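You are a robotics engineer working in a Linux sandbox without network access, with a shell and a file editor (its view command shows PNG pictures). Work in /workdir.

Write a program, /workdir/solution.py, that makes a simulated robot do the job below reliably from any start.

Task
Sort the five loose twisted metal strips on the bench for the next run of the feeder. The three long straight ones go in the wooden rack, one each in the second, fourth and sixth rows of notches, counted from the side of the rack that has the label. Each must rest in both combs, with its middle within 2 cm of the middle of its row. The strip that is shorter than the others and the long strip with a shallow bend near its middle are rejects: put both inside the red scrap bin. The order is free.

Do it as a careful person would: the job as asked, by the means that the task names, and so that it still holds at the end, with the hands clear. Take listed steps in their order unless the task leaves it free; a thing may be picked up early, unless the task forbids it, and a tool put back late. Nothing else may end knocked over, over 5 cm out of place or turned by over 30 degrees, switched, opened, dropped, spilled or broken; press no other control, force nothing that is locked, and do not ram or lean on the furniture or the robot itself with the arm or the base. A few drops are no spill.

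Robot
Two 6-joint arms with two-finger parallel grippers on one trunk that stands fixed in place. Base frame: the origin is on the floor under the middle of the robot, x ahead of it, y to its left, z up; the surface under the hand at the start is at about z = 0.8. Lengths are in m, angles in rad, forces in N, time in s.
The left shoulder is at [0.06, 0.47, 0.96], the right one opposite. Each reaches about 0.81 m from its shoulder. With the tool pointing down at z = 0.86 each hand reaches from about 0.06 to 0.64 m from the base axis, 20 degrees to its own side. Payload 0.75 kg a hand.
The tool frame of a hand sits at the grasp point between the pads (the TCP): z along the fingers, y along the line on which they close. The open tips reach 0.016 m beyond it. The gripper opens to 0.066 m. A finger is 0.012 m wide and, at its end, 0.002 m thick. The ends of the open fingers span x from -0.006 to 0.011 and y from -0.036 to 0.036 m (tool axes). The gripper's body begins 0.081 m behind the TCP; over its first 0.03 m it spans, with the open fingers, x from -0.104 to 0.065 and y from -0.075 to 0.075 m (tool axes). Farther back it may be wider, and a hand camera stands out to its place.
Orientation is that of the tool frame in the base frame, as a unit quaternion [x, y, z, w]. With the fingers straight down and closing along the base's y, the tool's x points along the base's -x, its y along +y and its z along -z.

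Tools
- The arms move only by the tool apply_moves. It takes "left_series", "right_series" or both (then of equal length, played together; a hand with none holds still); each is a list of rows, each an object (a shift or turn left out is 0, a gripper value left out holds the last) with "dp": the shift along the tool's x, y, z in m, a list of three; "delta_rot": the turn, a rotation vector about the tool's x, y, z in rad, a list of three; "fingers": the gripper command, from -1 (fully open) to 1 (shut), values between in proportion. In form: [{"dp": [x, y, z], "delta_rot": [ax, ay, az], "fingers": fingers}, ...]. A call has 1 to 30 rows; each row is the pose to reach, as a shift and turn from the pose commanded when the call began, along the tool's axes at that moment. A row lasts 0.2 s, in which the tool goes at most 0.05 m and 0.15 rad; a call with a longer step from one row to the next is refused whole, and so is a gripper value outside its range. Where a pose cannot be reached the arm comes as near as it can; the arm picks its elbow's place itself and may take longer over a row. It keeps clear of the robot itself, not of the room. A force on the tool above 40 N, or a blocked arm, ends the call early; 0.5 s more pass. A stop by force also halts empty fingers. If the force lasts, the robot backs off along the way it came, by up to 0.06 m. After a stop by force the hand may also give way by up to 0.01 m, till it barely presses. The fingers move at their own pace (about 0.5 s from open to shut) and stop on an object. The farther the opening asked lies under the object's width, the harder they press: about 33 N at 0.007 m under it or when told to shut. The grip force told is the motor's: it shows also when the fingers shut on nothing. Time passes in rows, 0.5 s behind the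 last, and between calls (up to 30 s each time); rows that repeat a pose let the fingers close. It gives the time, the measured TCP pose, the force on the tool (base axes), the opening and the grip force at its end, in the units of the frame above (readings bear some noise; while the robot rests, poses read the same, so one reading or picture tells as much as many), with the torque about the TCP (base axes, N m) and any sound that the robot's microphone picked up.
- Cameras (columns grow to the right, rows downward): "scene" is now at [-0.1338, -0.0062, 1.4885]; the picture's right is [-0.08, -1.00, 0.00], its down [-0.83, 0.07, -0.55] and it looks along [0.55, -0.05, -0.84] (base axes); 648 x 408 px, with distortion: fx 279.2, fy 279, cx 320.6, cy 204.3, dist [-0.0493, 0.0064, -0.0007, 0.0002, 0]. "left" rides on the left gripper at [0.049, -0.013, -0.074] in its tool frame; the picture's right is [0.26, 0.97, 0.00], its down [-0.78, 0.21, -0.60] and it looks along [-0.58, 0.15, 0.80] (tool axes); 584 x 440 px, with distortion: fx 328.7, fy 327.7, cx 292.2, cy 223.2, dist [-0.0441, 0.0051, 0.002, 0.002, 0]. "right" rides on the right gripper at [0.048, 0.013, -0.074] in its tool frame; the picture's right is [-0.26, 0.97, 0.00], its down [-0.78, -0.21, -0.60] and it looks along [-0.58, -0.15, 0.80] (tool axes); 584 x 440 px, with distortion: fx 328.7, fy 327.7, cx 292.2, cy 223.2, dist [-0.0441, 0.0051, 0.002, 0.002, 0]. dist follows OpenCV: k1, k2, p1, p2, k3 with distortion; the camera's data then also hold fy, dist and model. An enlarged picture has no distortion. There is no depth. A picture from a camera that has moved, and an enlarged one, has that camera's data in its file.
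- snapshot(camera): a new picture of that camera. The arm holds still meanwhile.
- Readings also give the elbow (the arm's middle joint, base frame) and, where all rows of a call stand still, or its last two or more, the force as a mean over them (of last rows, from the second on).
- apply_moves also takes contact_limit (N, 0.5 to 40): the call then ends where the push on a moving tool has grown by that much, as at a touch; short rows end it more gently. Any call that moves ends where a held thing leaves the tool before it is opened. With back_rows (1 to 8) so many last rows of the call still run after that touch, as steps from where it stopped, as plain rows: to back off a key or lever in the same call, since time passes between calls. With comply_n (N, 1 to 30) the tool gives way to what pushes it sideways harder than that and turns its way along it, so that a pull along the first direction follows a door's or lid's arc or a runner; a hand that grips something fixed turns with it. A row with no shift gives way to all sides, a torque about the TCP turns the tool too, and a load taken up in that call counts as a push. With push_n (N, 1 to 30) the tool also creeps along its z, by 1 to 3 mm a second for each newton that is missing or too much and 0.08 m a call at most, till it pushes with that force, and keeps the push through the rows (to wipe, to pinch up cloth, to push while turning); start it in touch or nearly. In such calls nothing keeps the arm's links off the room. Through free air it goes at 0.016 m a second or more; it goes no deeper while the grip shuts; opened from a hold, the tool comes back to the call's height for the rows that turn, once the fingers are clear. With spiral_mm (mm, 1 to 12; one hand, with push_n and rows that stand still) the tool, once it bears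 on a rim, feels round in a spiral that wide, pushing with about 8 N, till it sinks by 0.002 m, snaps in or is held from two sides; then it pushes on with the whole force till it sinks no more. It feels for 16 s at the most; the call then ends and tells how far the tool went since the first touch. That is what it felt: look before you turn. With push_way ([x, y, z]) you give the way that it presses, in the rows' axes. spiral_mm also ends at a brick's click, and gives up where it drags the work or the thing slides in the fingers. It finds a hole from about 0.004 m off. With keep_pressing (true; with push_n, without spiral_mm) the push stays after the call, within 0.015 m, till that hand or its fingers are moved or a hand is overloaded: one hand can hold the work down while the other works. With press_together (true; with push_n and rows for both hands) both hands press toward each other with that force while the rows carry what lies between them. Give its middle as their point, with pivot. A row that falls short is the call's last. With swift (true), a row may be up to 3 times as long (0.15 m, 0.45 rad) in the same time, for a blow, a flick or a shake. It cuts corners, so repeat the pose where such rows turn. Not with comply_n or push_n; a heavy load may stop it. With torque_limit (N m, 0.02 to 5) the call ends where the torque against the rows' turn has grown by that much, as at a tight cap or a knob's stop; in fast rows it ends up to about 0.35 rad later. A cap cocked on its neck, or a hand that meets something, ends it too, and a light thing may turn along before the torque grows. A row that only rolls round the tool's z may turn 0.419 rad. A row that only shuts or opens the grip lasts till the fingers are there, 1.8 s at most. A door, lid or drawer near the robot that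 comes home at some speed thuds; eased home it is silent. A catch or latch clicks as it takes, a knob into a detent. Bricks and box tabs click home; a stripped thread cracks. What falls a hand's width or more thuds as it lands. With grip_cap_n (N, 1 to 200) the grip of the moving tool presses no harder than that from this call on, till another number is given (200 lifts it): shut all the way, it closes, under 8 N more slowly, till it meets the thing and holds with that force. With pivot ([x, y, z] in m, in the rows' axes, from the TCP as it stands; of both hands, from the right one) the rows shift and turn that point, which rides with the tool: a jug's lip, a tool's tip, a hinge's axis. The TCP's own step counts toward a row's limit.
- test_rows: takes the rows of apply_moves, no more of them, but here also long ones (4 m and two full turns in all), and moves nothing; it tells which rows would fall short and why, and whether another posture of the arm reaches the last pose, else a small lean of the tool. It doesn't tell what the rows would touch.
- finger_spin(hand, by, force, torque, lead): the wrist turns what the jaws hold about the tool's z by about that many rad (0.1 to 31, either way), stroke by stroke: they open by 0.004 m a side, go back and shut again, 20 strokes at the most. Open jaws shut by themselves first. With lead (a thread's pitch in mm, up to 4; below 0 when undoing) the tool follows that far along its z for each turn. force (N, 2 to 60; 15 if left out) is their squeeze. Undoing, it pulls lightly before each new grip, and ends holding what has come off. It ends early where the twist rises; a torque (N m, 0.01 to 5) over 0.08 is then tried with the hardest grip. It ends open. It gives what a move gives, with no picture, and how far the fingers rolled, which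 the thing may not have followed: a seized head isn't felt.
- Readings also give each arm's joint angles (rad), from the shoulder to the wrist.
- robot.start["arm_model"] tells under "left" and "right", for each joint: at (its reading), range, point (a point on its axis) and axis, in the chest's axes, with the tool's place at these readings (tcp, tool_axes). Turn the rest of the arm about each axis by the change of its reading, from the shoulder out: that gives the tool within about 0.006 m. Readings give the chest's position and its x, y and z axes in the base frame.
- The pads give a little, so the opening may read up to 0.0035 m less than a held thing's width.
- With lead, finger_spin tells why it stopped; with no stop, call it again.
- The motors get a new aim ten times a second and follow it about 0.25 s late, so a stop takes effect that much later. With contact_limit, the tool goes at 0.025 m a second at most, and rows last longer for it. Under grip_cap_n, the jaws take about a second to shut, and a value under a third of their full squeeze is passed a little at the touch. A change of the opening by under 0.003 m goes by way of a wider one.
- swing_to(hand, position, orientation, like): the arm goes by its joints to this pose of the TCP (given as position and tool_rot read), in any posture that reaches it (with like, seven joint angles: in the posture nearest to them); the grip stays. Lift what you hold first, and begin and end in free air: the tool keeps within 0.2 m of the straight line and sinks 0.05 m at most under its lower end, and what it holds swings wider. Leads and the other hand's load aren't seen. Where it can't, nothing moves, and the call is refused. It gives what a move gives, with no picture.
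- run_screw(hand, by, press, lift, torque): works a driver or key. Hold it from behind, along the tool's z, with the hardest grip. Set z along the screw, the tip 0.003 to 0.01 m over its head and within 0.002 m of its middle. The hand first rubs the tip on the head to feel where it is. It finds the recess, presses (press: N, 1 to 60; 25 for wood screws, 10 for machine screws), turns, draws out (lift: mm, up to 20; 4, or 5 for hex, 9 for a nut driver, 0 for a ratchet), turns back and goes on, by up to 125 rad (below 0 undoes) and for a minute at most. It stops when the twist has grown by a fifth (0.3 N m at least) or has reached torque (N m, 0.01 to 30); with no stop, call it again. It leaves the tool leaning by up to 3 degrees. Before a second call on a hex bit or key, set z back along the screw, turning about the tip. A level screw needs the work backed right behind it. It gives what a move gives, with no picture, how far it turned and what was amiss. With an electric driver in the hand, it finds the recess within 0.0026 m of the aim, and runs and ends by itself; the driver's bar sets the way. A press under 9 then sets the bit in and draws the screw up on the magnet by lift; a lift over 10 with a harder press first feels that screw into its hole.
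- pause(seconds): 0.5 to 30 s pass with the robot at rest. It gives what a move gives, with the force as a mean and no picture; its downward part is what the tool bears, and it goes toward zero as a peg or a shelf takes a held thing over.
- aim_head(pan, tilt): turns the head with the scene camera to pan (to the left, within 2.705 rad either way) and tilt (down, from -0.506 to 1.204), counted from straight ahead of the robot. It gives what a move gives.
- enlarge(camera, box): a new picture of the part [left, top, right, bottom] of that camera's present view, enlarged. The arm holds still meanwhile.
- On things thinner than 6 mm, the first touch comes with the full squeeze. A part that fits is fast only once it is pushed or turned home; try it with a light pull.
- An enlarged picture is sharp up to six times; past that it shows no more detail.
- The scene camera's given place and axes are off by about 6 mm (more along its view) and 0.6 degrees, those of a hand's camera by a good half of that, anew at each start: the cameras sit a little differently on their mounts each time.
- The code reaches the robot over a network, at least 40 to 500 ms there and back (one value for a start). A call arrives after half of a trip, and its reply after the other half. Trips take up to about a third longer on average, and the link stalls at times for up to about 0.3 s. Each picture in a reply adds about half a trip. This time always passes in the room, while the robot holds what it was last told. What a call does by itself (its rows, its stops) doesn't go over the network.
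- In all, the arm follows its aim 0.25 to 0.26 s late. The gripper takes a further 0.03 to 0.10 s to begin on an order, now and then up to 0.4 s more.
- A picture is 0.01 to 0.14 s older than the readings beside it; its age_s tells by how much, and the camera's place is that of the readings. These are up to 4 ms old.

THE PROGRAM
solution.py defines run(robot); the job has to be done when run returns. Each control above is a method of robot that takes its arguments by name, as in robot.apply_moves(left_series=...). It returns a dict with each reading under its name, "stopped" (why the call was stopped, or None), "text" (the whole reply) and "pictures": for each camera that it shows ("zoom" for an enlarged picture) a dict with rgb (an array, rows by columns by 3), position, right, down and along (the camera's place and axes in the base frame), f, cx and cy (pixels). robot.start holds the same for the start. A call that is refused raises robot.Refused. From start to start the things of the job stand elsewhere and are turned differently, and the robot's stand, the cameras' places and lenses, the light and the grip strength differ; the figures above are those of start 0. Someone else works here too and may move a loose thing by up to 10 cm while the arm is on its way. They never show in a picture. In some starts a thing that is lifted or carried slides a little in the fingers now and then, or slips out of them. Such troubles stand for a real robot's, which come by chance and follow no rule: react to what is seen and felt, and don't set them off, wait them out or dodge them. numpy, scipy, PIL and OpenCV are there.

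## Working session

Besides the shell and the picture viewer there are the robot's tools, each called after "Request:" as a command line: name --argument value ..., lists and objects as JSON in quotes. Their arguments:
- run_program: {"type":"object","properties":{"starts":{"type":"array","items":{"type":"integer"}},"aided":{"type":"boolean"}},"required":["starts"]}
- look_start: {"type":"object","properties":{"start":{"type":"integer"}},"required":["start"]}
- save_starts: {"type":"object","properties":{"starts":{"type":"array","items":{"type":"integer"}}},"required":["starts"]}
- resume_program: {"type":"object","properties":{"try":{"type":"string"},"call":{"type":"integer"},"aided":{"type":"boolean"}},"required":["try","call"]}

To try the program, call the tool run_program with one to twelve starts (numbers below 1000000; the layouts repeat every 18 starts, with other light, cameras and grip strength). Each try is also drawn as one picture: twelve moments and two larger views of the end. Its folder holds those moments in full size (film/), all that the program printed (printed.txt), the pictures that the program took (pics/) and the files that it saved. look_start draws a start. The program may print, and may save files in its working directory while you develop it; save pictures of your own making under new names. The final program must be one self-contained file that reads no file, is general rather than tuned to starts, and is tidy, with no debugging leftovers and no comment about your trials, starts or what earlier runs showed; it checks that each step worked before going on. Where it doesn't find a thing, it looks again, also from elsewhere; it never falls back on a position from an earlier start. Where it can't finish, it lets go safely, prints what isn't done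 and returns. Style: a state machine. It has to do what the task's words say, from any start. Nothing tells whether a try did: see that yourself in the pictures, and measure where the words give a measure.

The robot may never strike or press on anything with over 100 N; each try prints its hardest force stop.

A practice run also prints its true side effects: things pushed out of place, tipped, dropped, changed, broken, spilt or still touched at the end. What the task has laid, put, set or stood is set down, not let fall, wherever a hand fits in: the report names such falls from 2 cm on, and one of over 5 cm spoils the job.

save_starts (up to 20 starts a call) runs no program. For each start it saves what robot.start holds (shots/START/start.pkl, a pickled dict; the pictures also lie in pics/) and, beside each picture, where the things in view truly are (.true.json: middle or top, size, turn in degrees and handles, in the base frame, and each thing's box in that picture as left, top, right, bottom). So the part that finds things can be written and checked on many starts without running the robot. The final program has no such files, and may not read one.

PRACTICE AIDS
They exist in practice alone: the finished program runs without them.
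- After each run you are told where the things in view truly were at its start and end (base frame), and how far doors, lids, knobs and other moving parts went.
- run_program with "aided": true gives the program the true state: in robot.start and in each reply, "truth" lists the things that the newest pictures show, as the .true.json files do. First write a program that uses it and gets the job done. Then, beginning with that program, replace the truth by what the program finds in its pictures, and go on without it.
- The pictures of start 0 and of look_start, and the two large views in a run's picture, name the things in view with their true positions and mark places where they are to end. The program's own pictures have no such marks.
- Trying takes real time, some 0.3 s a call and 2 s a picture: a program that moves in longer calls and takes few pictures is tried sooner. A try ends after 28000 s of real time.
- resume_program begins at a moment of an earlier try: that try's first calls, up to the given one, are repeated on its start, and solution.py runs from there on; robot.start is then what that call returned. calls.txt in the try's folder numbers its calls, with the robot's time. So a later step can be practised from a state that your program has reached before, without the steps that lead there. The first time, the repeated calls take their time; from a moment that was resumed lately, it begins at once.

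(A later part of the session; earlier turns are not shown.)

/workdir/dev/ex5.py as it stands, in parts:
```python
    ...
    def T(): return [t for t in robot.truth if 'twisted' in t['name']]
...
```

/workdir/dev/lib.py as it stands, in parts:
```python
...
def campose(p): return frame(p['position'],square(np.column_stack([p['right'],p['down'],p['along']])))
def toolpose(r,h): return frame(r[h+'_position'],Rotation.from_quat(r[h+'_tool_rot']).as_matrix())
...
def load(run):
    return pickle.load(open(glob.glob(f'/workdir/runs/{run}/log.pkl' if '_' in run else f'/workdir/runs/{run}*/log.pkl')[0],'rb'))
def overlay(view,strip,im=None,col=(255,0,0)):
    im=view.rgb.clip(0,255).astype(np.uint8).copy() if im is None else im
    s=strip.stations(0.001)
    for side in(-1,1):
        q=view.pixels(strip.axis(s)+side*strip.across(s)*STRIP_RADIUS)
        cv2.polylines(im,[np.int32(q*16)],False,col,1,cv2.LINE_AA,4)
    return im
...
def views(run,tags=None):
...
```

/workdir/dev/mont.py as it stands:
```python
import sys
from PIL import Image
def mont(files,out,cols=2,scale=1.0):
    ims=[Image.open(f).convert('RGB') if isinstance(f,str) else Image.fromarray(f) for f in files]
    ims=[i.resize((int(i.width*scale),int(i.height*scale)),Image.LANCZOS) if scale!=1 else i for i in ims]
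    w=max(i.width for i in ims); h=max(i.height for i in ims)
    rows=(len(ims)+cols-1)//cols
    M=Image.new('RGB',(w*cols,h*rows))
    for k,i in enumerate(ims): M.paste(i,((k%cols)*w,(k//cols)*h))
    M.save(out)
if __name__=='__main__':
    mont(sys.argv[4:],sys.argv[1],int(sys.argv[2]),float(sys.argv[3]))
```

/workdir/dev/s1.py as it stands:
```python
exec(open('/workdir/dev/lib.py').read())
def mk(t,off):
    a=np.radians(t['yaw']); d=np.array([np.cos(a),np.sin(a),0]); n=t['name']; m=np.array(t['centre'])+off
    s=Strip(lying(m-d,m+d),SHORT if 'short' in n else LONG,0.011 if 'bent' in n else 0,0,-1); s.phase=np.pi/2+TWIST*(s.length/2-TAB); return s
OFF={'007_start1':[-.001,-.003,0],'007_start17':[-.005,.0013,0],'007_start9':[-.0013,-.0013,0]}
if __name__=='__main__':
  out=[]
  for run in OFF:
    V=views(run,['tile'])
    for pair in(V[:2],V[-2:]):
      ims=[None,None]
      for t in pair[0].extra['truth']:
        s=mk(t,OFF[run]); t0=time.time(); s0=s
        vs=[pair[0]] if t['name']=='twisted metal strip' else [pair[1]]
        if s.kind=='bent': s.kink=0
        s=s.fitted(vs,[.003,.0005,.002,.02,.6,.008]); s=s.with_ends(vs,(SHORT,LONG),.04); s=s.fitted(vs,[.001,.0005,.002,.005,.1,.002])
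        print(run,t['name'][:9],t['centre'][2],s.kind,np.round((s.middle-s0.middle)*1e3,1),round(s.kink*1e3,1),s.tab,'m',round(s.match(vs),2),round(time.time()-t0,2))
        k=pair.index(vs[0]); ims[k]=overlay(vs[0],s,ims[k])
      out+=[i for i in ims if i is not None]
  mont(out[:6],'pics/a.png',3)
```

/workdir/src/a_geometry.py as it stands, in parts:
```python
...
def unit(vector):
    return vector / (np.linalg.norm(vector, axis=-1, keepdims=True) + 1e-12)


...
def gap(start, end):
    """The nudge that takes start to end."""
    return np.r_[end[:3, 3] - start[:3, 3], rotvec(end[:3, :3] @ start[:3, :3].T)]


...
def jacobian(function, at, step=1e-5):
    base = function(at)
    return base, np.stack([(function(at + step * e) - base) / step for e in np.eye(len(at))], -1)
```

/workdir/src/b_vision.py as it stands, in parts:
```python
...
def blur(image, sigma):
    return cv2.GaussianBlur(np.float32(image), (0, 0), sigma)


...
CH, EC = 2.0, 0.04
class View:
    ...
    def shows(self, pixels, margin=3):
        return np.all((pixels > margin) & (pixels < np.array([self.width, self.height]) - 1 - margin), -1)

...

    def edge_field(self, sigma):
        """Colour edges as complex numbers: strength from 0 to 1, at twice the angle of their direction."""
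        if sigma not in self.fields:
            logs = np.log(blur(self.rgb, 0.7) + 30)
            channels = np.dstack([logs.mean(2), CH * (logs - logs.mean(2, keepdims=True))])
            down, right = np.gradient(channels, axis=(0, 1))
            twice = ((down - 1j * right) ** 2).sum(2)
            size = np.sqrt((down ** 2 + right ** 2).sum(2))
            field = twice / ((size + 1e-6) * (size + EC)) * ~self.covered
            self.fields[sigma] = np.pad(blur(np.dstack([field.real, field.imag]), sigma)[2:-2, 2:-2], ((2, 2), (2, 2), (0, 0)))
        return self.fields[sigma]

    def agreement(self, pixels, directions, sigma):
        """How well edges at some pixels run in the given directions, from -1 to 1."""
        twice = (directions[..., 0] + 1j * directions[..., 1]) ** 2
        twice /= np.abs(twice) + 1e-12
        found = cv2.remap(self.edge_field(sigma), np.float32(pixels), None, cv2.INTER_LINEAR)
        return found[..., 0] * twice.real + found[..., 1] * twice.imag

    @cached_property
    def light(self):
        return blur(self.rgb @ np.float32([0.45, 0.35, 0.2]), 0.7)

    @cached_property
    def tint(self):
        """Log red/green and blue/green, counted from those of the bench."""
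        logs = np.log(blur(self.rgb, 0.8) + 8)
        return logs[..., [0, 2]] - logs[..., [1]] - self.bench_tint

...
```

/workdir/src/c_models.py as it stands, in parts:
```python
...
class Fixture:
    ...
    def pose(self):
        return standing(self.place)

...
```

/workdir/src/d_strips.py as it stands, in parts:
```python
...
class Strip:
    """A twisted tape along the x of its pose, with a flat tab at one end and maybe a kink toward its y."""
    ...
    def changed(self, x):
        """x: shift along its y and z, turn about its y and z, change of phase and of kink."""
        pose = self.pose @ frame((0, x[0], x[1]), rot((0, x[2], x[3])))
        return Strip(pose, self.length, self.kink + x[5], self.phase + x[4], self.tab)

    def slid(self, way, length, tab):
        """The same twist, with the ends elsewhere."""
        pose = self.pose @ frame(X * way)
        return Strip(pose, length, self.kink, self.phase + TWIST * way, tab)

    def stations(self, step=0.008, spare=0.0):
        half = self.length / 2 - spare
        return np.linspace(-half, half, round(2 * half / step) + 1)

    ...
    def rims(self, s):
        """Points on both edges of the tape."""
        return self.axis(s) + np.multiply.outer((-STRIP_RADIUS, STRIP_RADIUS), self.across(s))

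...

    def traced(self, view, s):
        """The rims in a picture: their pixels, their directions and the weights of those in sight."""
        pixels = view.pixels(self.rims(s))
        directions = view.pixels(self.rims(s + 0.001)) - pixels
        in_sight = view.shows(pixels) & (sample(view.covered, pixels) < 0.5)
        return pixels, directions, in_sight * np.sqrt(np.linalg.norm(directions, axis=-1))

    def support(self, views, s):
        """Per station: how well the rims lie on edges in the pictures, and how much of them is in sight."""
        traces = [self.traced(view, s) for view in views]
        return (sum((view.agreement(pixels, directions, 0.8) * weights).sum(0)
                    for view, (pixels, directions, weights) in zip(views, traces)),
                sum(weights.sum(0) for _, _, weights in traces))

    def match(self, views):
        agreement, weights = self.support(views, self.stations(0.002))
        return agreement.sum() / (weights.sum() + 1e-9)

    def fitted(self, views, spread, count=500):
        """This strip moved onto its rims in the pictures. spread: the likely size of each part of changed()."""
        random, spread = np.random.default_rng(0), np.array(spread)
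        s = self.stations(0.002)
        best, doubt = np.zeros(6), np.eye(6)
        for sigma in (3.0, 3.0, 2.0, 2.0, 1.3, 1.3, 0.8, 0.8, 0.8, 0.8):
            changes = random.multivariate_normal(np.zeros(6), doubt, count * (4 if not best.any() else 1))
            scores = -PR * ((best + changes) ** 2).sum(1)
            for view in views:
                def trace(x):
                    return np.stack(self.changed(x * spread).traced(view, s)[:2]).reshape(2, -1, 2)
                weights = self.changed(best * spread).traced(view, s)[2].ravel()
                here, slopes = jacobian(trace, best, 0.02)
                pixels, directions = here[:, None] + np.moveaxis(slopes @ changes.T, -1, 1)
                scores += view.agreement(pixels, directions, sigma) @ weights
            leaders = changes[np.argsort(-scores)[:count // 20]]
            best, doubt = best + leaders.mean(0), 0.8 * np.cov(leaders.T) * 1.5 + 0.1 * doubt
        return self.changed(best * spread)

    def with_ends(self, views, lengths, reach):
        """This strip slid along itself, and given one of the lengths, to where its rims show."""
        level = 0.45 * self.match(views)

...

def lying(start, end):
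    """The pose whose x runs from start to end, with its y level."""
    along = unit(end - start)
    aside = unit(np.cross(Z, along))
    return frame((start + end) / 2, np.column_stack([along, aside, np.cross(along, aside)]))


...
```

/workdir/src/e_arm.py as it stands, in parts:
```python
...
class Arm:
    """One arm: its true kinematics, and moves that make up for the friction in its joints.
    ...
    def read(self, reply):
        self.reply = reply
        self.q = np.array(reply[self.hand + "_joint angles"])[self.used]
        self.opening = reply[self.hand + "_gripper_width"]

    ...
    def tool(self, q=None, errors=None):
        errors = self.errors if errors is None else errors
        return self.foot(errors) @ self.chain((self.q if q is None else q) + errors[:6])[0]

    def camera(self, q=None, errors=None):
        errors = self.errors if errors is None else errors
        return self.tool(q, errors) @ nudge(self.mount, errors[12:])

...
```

View /workdir/pics/a.png

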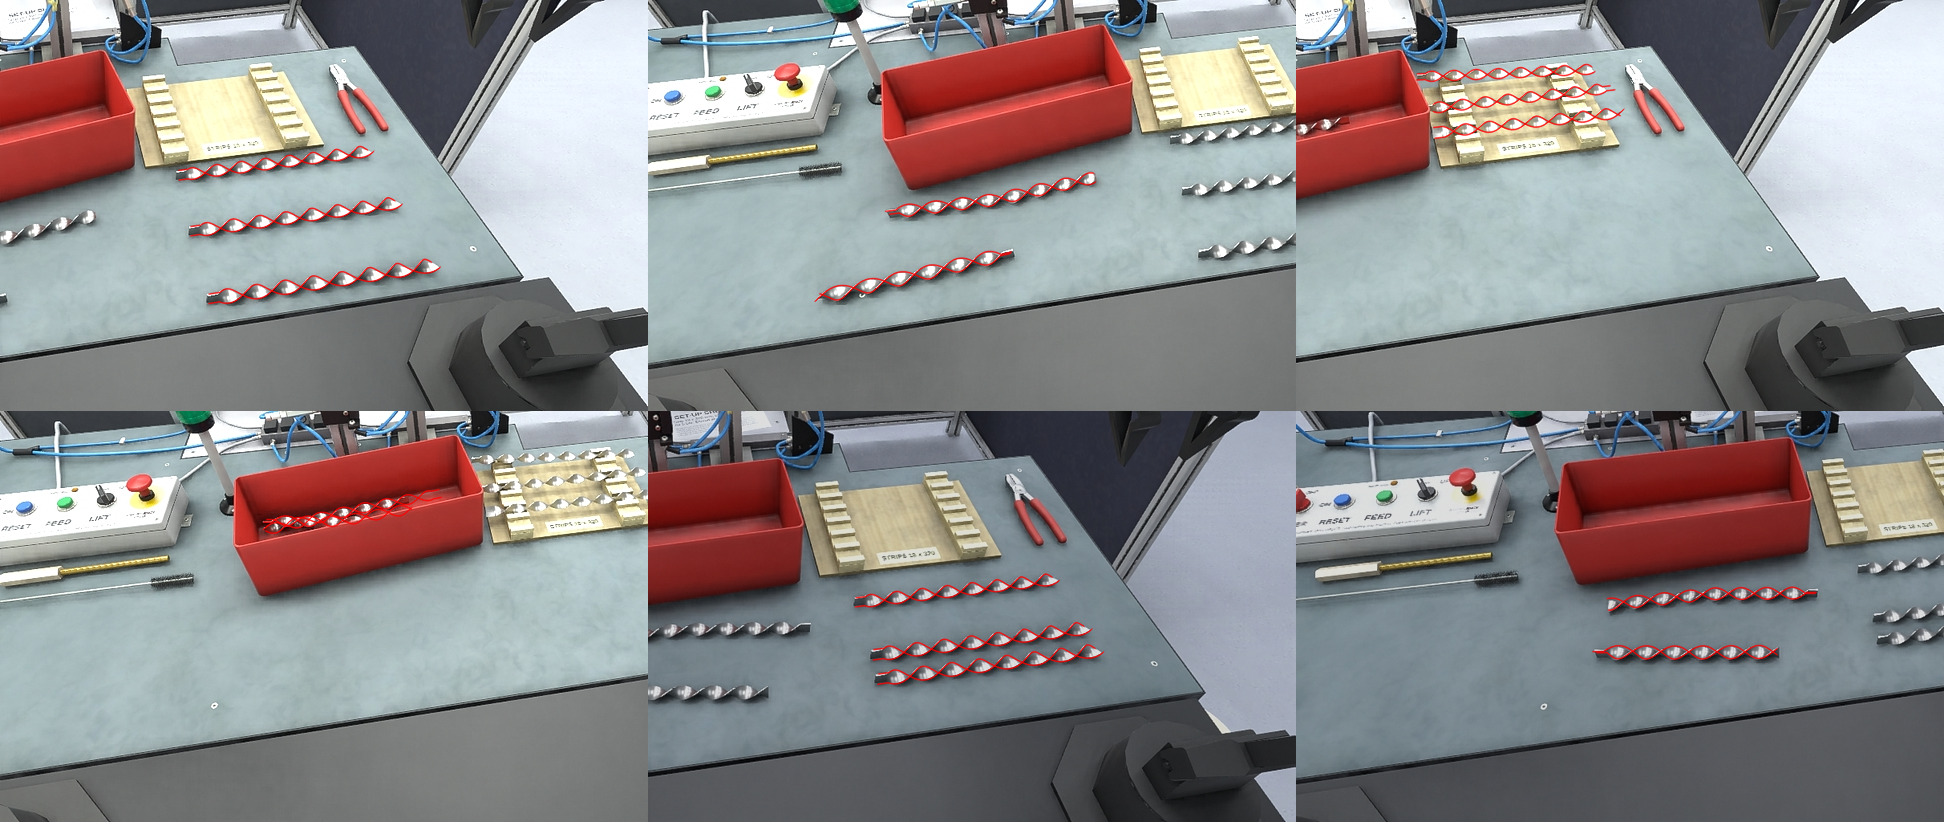

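```bash
cd /workdir; python3 - <<'EOF'
def sub(f,a,b):
    s=open(f).read(); assert a in s,(f,a); open(f,'w').write(s.replace(a,b,1))
def cut(f,a,b,new=''):
    s=open(f).read(); i=s.index(a); j=s.index(b,i); open(f,'w').write(s[:i]+new+s[j:])
B='src/b_vision.py'; D='src/d_strips.py'
cut(B,'    def edge_field','    @cached_property\n    def light','''    def sees(self, pixels):
        index = np.clip(pixels, 0, (self.width - 1, self.height - 1)).astype(int)
        return self.shows(pixels) & ~self.covered[index[..., 1], index[..., 0]]

    @cached_property
    def edges(self):
        """Colour edges as vectors: of a strength from 0 to 1, at twice the angle of their direction."""
        logs = np.log(blur(self.rgb, 0.7) + 30)
        grey = logs.mean(2, keepdims=True)
        down, right = np.gradient(np.dstack([grey, CH * (logs - grey)]), axis=(0, 1))
        size = np.sqrt((down ** 2 + right ** 2).sum(2))
        twice = np.dstack([(down ** 2 - right ** 2).sum(2), -2 * (down * right).sum(2)])
        return twice * (~self.covered / ((size + 1e-6) * (size + EC)))[..., None]

    def agreement(self, pixels, directions, sigma=0.7):
        """How well the edges, blurred by about sigma, run in given directions at some pixels: -1 to 1."""
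        level = round(2 * np.log2(max(sigma, 0.7)))
        if level not in self.fields:
            self.fields[level] = blur(self.edges, 2 ** (level / 2))
        found = cv2.remap(self.fields[level], np.float32(pixels), None, cv2.INTER_LINEAR)
        x, y = directions[..., 0], directions[..., 1]
        return (found[..., 0] * (x * x - y * y) + found[..., 1] * 2 * x * y) / (x * x + y * y + 1e-12)

''')
cut(D,'    def traced','def lying','''    def traced(self, view, s):
        """The rims in a picture: their pixels, and how many pixels they go on in a millimetre."""
        pixels = view.pixels(self.rims(np.r_[s, s + 0.001])).reshape(2, 2, -1, 2)
        return np.stack([pixels[:, 0], pixels[:, 1] - pixels[:, 0]]).reshape(2, -1, 2)

    def support(self, views):
        """How well its outline lies on edges in the pictures, and how much of it is in sight."""
        ends = self.rims(np.array([-0.5, 0.5]) * self.length)
        across = np.linspace(*ends, 11)[1:-1].reshape(-1, 3)
        step = np.tile(unit(ends[1] - ends[0]), (9, 1)) * 0.001
        agreement = weight = 0
        for view in views:
            tips = view.pixels(across), view.pixels(across + step) - view.pixels(across)
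            pixels, directions = np.hstack([self.traced(view, self.stations(0.002, 0.001)), tips])
            weights = view.sees(pixels) * np.linalg.norm(directions, axis=1) ** 0.5
            agreement += view.agreement(pixels[None], directions)[0] @ weights
            weight += weights.sum()
        return agreement, weight

    def match(self, views):
        """Above 0.3 or so where the pictures show this tape; near 0 for plain ground and for straight edges."""
        (agreement, weight), (chance, _) = self.support(views), self.changed([0, 0, 0, 0, np.pi / 2, 0]).support(views)
        return (agreement - max(chance, 0)) / (weight + 20)

    def fitted(self, views, spread, count=300):
        """This strip moved onto its rims in the pictures. spread: the likely size of each part of changed()."""
        random, spread, s = np.random.default_rng(0), np.array(spread), self.stations(0.003)
        best, doubt = np.zeros(6), np.eye(6)
        for number in (5 * count, *[count] * 9):
            changes = random.normal(size=(number, 6)) @ np.linalg.cholesky(doubt).T
            scores = -PR * ((best + changes) ** 2).sum(1)
            for view in views:
                here, slopes = jacobian(lambda x: self.changed(x * spread).traced(view, s), best, 0.02)
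                seen = view.sees(here[0])
                if seen.sum() > 5:
                    scale = np.linalg.norm(here[1, seen], axis=1)
                    moves = np.moveaxis(np.float32(slopes[:, seen]) @ np.float32(changes.T), -1, 1)
                    sigma = min(0.4 * moves[0, :20].std(), 3 * np.median(scale) + 1)
                    scores += view.agreement(*(np.float32(here[:, None, seen]) + moves), sigma) @ scale ** 0.5
            leaders = changes[np.argsort(-scores)[:count // 12]]
            best, doubt = best + leaders.mean(0), 1.1 * np.cov(leaders.T) + 0.1 * doubt
        return self.changed(best * spread)

    def with_ends(self, views, lengths, reach):
        """This strip slid along itself, and given one of the lengths, to where its outline shows."""
        levels = [0.5 * agreement / (weight + 1e-9) for agreement, weight in (self.support([view]) for view in views)]

        def evidence(strip):
            return sum(np.dot(strip.support([view]), (1, -level)) for view, level in zip(views, levels))

        return max((self.slid(way, length, tab) for way in np.arange(-reach, reach + 1e-6, 0.002)
                    for length in lengths for tab in (-1, 1)), key=evidence)


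PR = 0.5


''')
EOF
sed -i 's/for pair in(V\[:2\],V\[-2:\])/for pair in(V[:2],V[-2:])[:int(sys.argv[1])]/' dev/s1.py
OMP_NUM_THREADS=1 python3 dev/s1.py 2 | cut -c5-
cat > dev/s2.py <<'EOF'
exec(open('/workdir/dev/s1.py').read().split('if __name__')[0])
out=[]
for run in OFF:
    V=views(run,['lift','lift_scene','over','over_scene'])
    for a,b in zip(V[::2],V[1::2]):
        d=a.extra['held']; s0=Strip(a.tool@d['pose'],d['length'],d['kink'],d['phase'],d['tab'])
        t=min(a.extra['truth'],key=lambda t:np.linalg.norm(t['centre']-s0.middle)); T=mk(t,OFF[run])
        line=f"{run[9:]} {a.tag} {t['name'][:5]} true {np.degrees(np.arcsin(np.cross(s0.pose[:3,0],T.pose[:3,0])[2]*np.sign(s0.pose[:3,0]@T.pose[:3,0]))):4.1f} h{t['foot_top_z'][1]-t['foot_top_z'][0]:.3f} {np.round((T.middle-s0.middle)*1e3)} |"
        for vs in([a],[b],[a,b]):
            t0=time.time(); s=s0.fitted(vs,[.002,.002,.03,.05,.25,.0005]); g=gap(s0.level,s.level); c=np.cross(s0.pose[:3,0],s.pose[:3,0])
            line+=f" y{np.degrees(c[2]):4.1f} p{np.degrees(s.pose[2,0]):4.1f} {g[0]*1e3:4.1f} {g[2]*1e3:4.1f} m{s.match(vs):.2f} |"
        print(line,round(time.time()-t0,2)); out+=[overlay(a,s),overlay(b,s)]
mont(out[:6]+out[16:20]+out[-4:-2],'pics/a.png',4,.8)
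EOF
OMP_NUM_THREADS=1 python3 dev/s2.py
```

```text
start1 twisted m 0.809 straight [-0.2 -0.  -0. ] 0.4 -1 m 0.35 0.73
start1 twisted m 0.809 straight [-0.6 -0.   0. ] 0.2 -1 m 0.4 0.59
start1 twisted m 0.809 straight [-0.9  0.   0.3] 0.3 -1 m 0.43 0.59
start1 short twi 0.809 short [0.9 0.1 0. ] 0.1 -1 m 0.42 0.65
start1 bent twis 0.809 bent [-4.   2.  -0.2] -9.9 -1 m 0.39 0.71
start1 twisted m 0.837 straight [-0.2  0.  -0.1] -0.5 -1 m 0.34 0.64
start1 twisted m 0.833 straight [ -0.1 -10.    0. ] -0.3 -1 m 0.38 0.64
start1 twisted m 0.833 straight [-0.5  0.  -0.1] 0.6 -1 m 0.42 0.69
start1 short twi 0.813 straight [  6.5 -39.5   0.1] -4.0 -1 m 0.22 0.64
start1 bent twis 0.821 short [-2.8 18.3 -0. ] -15.7 1 m 0.26 0.52
start17 twisted m 0.809 straight [-0.5 -0.   0.1] 0.1 -1 m 0.37 0.66
start17 twisted m 0.809 straight [-0.6 -0.   0.3] -0.0 -1 m 0.39 0.6
start17 twisted m 0.809 straight [-0.6 -0.   0.2] 0.3 -1 m 0.4 0.56
start17 short twi 0.809 short [ 0.4 -0.1 -0. ] 0.2 -1 m 0.41 0.63
start17 bent twis 0.809 bent [6.2 3.3 0.2] -9.7 -1 m 0.39 0.53
start17 twisted m 0.833 straight [-0.8 -2.  -0. ] -0.2 -1 m 0.33 0.66
start17 twisted m 0.833 straight [-0.6 -2.   0. ] -0.2 -1 m 0.39 0.62
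start17 twisted m 0.833 straight [-0.1  0.  -0.1] -0.0 -1 m 0.42 0.6
start17 short twi 0.813 straight [  2.1 -30.    0.1] -2.8 -1 m 0.22 0.73
start17 bent twis 0.818 bent [13.8 21.6  0.4] -7.3 1 m 0.28 0.55
start9 twisted m 0.809 straight [-0.4 -0.   0.1] 0.3 -1 m 0.41 0.64
start9 twisted m 0.809 straight [-0.5 -0.   0. ] 0.4 -1 m 0.42 0.57
start9 twisted m 0.809 straight [-0.8  0.   0.1] 0.5 -1 m 0.41 0.56
start9 short twi 0.809 short [-2.8 13.7  0. ] -1.4 1 m 0.48 0.69
start9 bent twis 0.809 bent [6.5 1.1 0.1] -10.1 -1 m 0.4 0.61
start9 twisted m 0.839 straight [-0.5  0.1 -0.1] -1.2 -1 m 0.38 1.1
start9 twisted m 0.833 straight [ 0.  -0.  -0.1] 0.1 -1 m 0.39 0.8
start9 twisted m 0.837 straight [ 0.1 -0.  -0.2] -0.7 -1 m 0.4 0.75
start9 short twi 0.813 straight [ -3.4 -30.5   0.3] 3.2 -1 m 0.23 0.56
start9 bent twis 0.819 bent [11.4  5.6  0.6] -8.1 -1 m 0.3 0.49
1 lift twist true -3.3 h0.021 [ 1.  0. -1.] | y-3.6 p 0.5  0.6 -0.4 m0.40 | y-3.2 p 0.0 -1.0  0.6 m0.51 | y-3.2 p 0.1  1.2 -1.7 m0.48 | 0.2
1 over twist true -2.9 h0.031 [ 1. -0. -2.] | y-3.5 p-1.2  0.7 -0.3 m0.49 | y-2.1 p-2.5 -0.9 -0.6 m0.44 | y-3.4 p-1.2  0.8 -0.5 m0.49 | 0.16
1 lift twist true -2.6 h0.019 [ 3.  0. -2.] | y-2.8 p 0.0  3.0 -0.6 m0.39 | y-2.2 p-0.4  0.4  2.3 m0.48 | y-2.5 p-0.1  3.3 -1.5 m0.44 | 0.22
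1 over twist true -2.9 h0.023 [ 3. -0. -1.] | y-2.8 p-0.6  3.1 -0.1 m0.49 | y-1.7 p-1.3 -0.7  1.7 m0.44 | y-2.3 p-0.9  3.6 -1.3 m0.40 | 0.21
1 lift short true -0.4 h0.021 [-1.  1. -1.] | y-0.3 p 1.3 -0.7 -0.2 m0.42 | y-0.1 p 0.8 -0.4 -2.2 m0.50 | y-0.3 p 0.6 -0.6 -1.6 m0.49 | 0.17
1 over short true -0.9 h0.025 [ 0.  0. -2.] | y 0.5 p 0.6 -0.6 -0.2 m0.47 | y 0.1 p 1.3 -0.3 -1.3 m0.41 | y-0.3 p 0.9 -0.6 -1.0 m0.51 | 0.16
1 lift twist true -1.8 h0.026 [-0. -0. -2.] | y-1.6 p-0.1 -0.3 -0.8 m0.43 | y-1.4 p-0.2 -1.7  1.0 m0.48 | y-1.4 p-0.2 -0.1 -1.9 m0.45 | 0.18
1 over twist true -1.9 h0.026 [-0. -1. -2.] | y-1.6 p-0.0 -0.4 -0.6 m0.49 | y-1.2 p-0.2 -1.0 -1.6 m0.54 | y-1.3 p-0.2 -0.0 -2.0 m0.49 | 0.21
1 lift bent  true -18.6 h0.031 [-14.  -1.  -1.] | y 0.8 p-2.5  3.1  3.8 m0.11 | y 7.3 p 1.7  5.0  3.1 m0.02 | y 0.3 p-1.7  3.9  2.5 m0.07 | 0.2
1 over bent  true -18.3 h0.045 [-13.  -1.  -3.] | y 1.5 p-2.4  3.6  3.1 m0.12 | y-2.1 p-0.6 -3.9 -4.4 m0.04 | y-4.7 p-1.6 -3.3 -0.0 m0.08 | 0.26
17 lift twist true -2.6 h0.020 [ 1.  1. -2.] | y-2.2 p 0.7  1.8 -0.8 m0.30 | y-1.6 p-0.5  0.1 -0.2 m0.49 | y-2.2 p 0.2  1.6 -2.0 m0.39 | 0.21
17 over twist true -2.3 h0.031 [ 2. -1. -1.] | y-2.0 p-0.9  1.5  0.3 m0.38 | y-0.9 p-1.8 -0.5  1.9 m0.51 | y-2.1 p-0.8  2.3 -0.3 m0.45 | 0.21
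17 lift twist true -3.7 h0.019 [ 2.  0. -2.] | y-3.7 p 0.8  1.7 -0.1 m0.31 | y-2.9 p-0.9 -0.5  0.2 m0.49 | y-3.6 p 0.1  1.6 -2.5 m0.39 | 0.2
17 over twist true -3.2 h0.028 [ 2.  0. -2.] | y-3.6 p-0.9  2.1 -0.5 m0.41 | y-2.7 p-1.6 -0.7  0.3 m0.48 | y-3.4 p-1.0  2.1 -1.9 m0.42 | 0.2
17 lift short true -1.8 h0.023 [-1. -1.  0.] | y-1.9 p-0.8 -0.2  0.2 m0.38 | y-1.4 p-1.4 -1.2 -0.0 m0.46 | y-2.2 p 0.2 -0.2 -1.9 m0.44 | 0.17
17 over short true -1.7 h0.029 [-0. -0.  0.] | y-2.0 p-0.4 -0.8  0.4 m0.48 | y-1.1 p-1.6 -0.4 -0.4 m0.51 | y-2.0 p-0.9 -0.7 -0.0 m0.52 | 0.31
17 lift twist true -2.1 h0.020 [-1. -0. -2.] | y-2.4 p 0.1 -0.2 -0.9 m0.33 | y-1.8 p-0.4 -2.3  1.2 m0.51 | y-2.3 p 0.4 -0.5 -1.3 m0.40 | 0.23
17 over twist true -2.4 h0.019 [-1. -1. -2.] | y-2.4 p-0.3 -0.1 -1.2 m0.38 | y-2.0 p-0.4 -0.8 -2.2 m0.53 | y-2.4 p-0.0  0.1 -2.7 m0.45 | 0.31
17 lift bent  true -16.4 h0.031 [-20.   4.  -1.] | y-4.2 p 2.4 -1.1 -0.9 m0.30 | y 4.3 p 0.8 -1.4 -1.2 m0.04 | y-2.0 p 0.7  2.5 -0.1 m0.07 | 0.23
17 over bent  true -16.5 h0.058 [-20.   2.  -6.] | y-5.6 p 3.5 -3.2 -1.8 m0.36 | y 9.5 p-0.8  1.9  1.2 m0.13 | y 6.5 p-3.1  2.2  0.5 m0.10 | 0.18
9 lift twist true -0.5 h0.020 [ 1.  1. -1.] | y-0.6 p 0.5  2.0  1.1 m0.37 | y-0.6 p 0.1  1.6 -1.2 m0.44 | y-0.5 p-0.1  2.4 -1.7 m0.41 | 0.24
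9 over twist true -0.0 h0.028 [1. 1. 0.] | y-0.9 p-0.4  1.1  1.8 m0.46 | y 0.2 p-1.2 -0.3  0.8 m0.50 | y 0.0 p-0.6  2.0  0.8 m0.46 | 0.19
9 lift twist true -0.9 h0.022 [-4. -1. -2.] | y-1.1 p 0.5 -3.8 -1.4 m0.37 | y-0.7 p-0.1 -5.8 -0.6 m0.49 | y-1.0 p 0.2 -4.1 -2.5 m0.42 | 0.24
9 over twist true -1.1 h0.024 [-3. -0. -4.] | y-1.3 p-0.2 -3.1 -2.8 m0.47 | y-0.8 p-0.5 -3.5 -2.9 m0.45 | y-0.8 p-0.4 -2.3 -3.8 m0.48 | 0.24
9 lift twist true -0.9 h0.019 [ 1.  1. -1.] | y-1.1 p-0.0  2.0 -0.0 m0.37 | y-0.6 p-0.7  0.2  0.2 m0.49 | y-0.1 p-1.5  1.0 -0.9 m0.37 | 0.25
9 over twist true -0.7 h0.021 [ 2.  1. -1.] | y-1.1 p-0.0  1.9  0.5 m0.49 | y 0.1 p-1.0 -1.3  1.6 m0.46 | y-0.5 p-0.5  2.6 -1.3 m0.44 | 0.62
9 lift short true -1.3 h0.022 [-2. -1. -2.] | y-1.1 p 0.4 -1.4  0.5 m0.41 | y-1.6 p-0.5 -2.7 -1.0 m0.44 | y-1.8 p-0.6 -2.3 -1.3 m0.42 | 0.23
9 over short true -1.1 h0.029 [-3. -3. -0.] | y-1.1 p 1.1 -1.3 -1.4 m0.41 | y-0.7 p 1.6 -0.2 -0.9 m0.51 | y-0.9 p 0.7 -1.0 -1.1 m0.46 | 0.19
9 lift bent  true -11.8 h0.027 [-16.   3.  -1.] | y-1.4 p 1.1  0.1  0.5 m0.23 | y 3.5 p 0.0  1.7 -0.1 m0.10 | y-4.8 p 0.8 -3.0 -2.0 m0.17 | 0.28
9 over bent  true -10.0 h0.096 [-13.   4. -13.] | y-3.4 p 2.3 -2.6 -0.6 m0.36 | y 3.1 p-3.9 -0.1  2.0 m0.09 | y-5.3 p 4.0 -1.2 -5.3 m0.18 | 0.36
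```

View /workdir/pics/a.png

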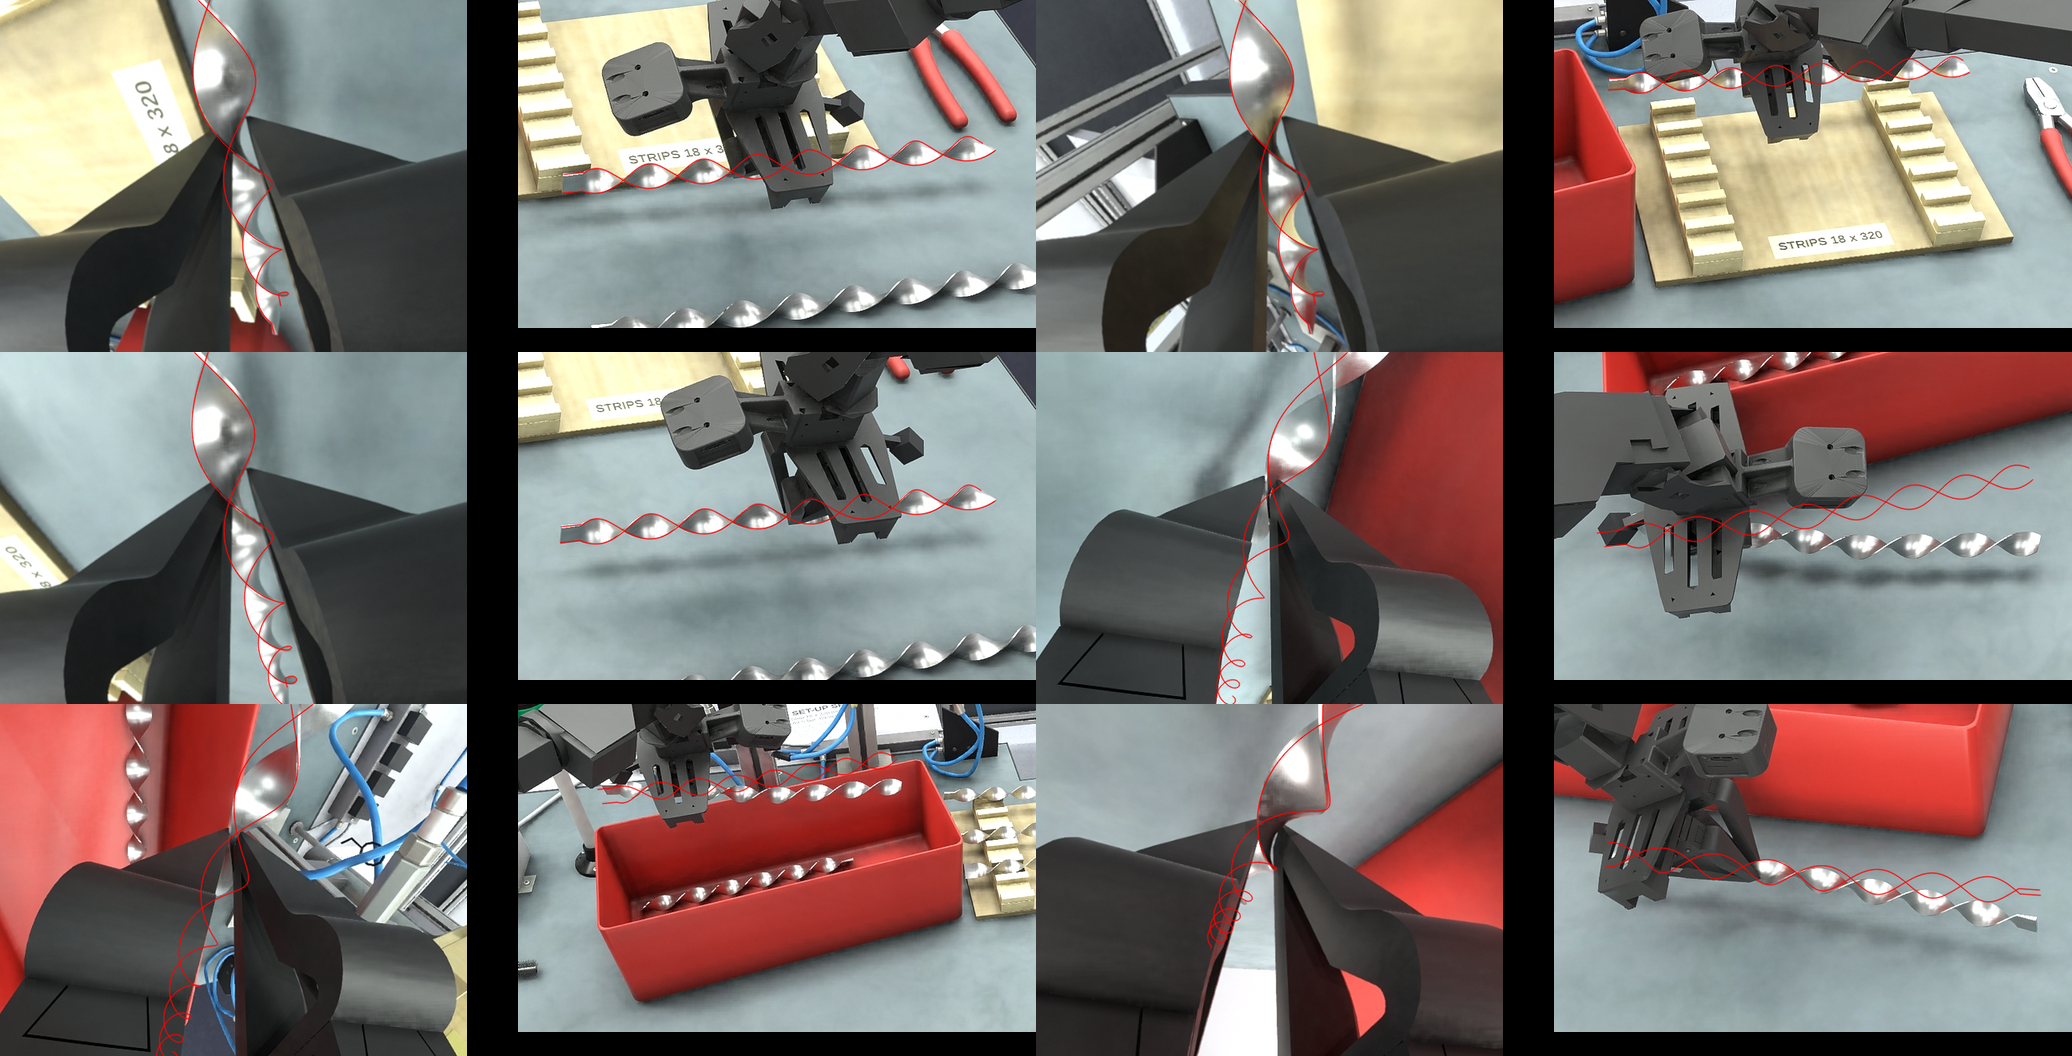

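```bash
cd /workdir; cat > dev/c1.py <<'EOF'
exec(open('/workdir/dev/lib.py').read())
for run in('007_start1','007_start9'):
    log=load(run)
    class RB: start=log[0][2]
    A={h:Arm(RB,h) for h in('left','right')}; D=[];E=[]
    for n,k,r in log[1:]:
        if 'right_joint angles' in r:
            for h,a in A.items():
                a.read(r); E.append(gap(a.tool(),toolpose(r,h)))
        elif n=='snapshot' and k['camera'] in A:
            a=A[k['camera']]; D.append(gap(a.camera(),campose(r['pictures'][k['camera']])))
    D=np.array(D)*1e3;E=np.array(E)*1e3; print(D.mean(0),D.std(0),np.abs(D).max(0)); print(E.mean(0),E.std(0))
# creep
log=load('007_start9'); prev=None
for n,k,r in log[60:130]:
    if n=='apply_moves' and 'right_series' in k:
        rows=k['right_series']
        if prev is not None and 'fingers' in rows[0]: print(round(r['time']-prev['time'],1),rows[0]['fingers'],(np.array(r['right_position'])-prev['right_position'])*1e3,np.degrees(np.array(r['right_joint angles'])-prev['right_joint angles']))
        prev=r
EOF
python3 dev/c1.py
```

```text
[ 0.584  0.042  0.01  -0.796 -1.143  0.065] [0.871 0.446 0.367 1.662 1.083 0.91 ] [1.976 1.945 0.968 3.221 3.629 2.436]
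[ 0.096  0.201  0.05   0.047  0.283 -0.013] [0.198 0.266 0.265 0.946 1.246 1.275]
[ 0.252 -0.128  0.118  0.105  0.447 -0.074] [0.379 0.446 0.35  0.793 0.867 0.885] [0.859 1.435 0.972 1.835 2.447 2.378]
[-0.153 -0.194  0.062 -0.109 -0.131 -0.406] [0.225 0.253 0.267 1.007 1.209 1.241]
1.5 1.0 [ 0.3  0.6 -0.5] [ 0.172  0.     0.     0.    -0.286 -0.172  0.401]
1.6 -0.09090909090909083 [-0.7  0.5 -3.1] [ 0.115  0.172  0.     0.172 -0.115 -0.286  0.   ]
1.6 -1.0 [0.6 0.3 3.5] [ 0.    -0.344  0.     0.     0.    -0.229  0.   ]
2.3 0.09090909090909094 [-0.8  0.  -1.9] [0.    0.286 0.    0.115 0.    0.    0.   ]
1.5 1.0 [-2.8  0.8 -0.9] [0.286 0.    0.    0.344 0.115 0.115 0.172]
1.5 -0.09090909090909083 [-1.9 -0.5 -5.4] [ 0.     0.286  0.     0.516  0.    -0.401  0.63 ]
1.5 -1.0 [0.1 1.1 0.9] [ 0.    -0.115  0.    -0.057  0.458  0.    -0.63 ]
```

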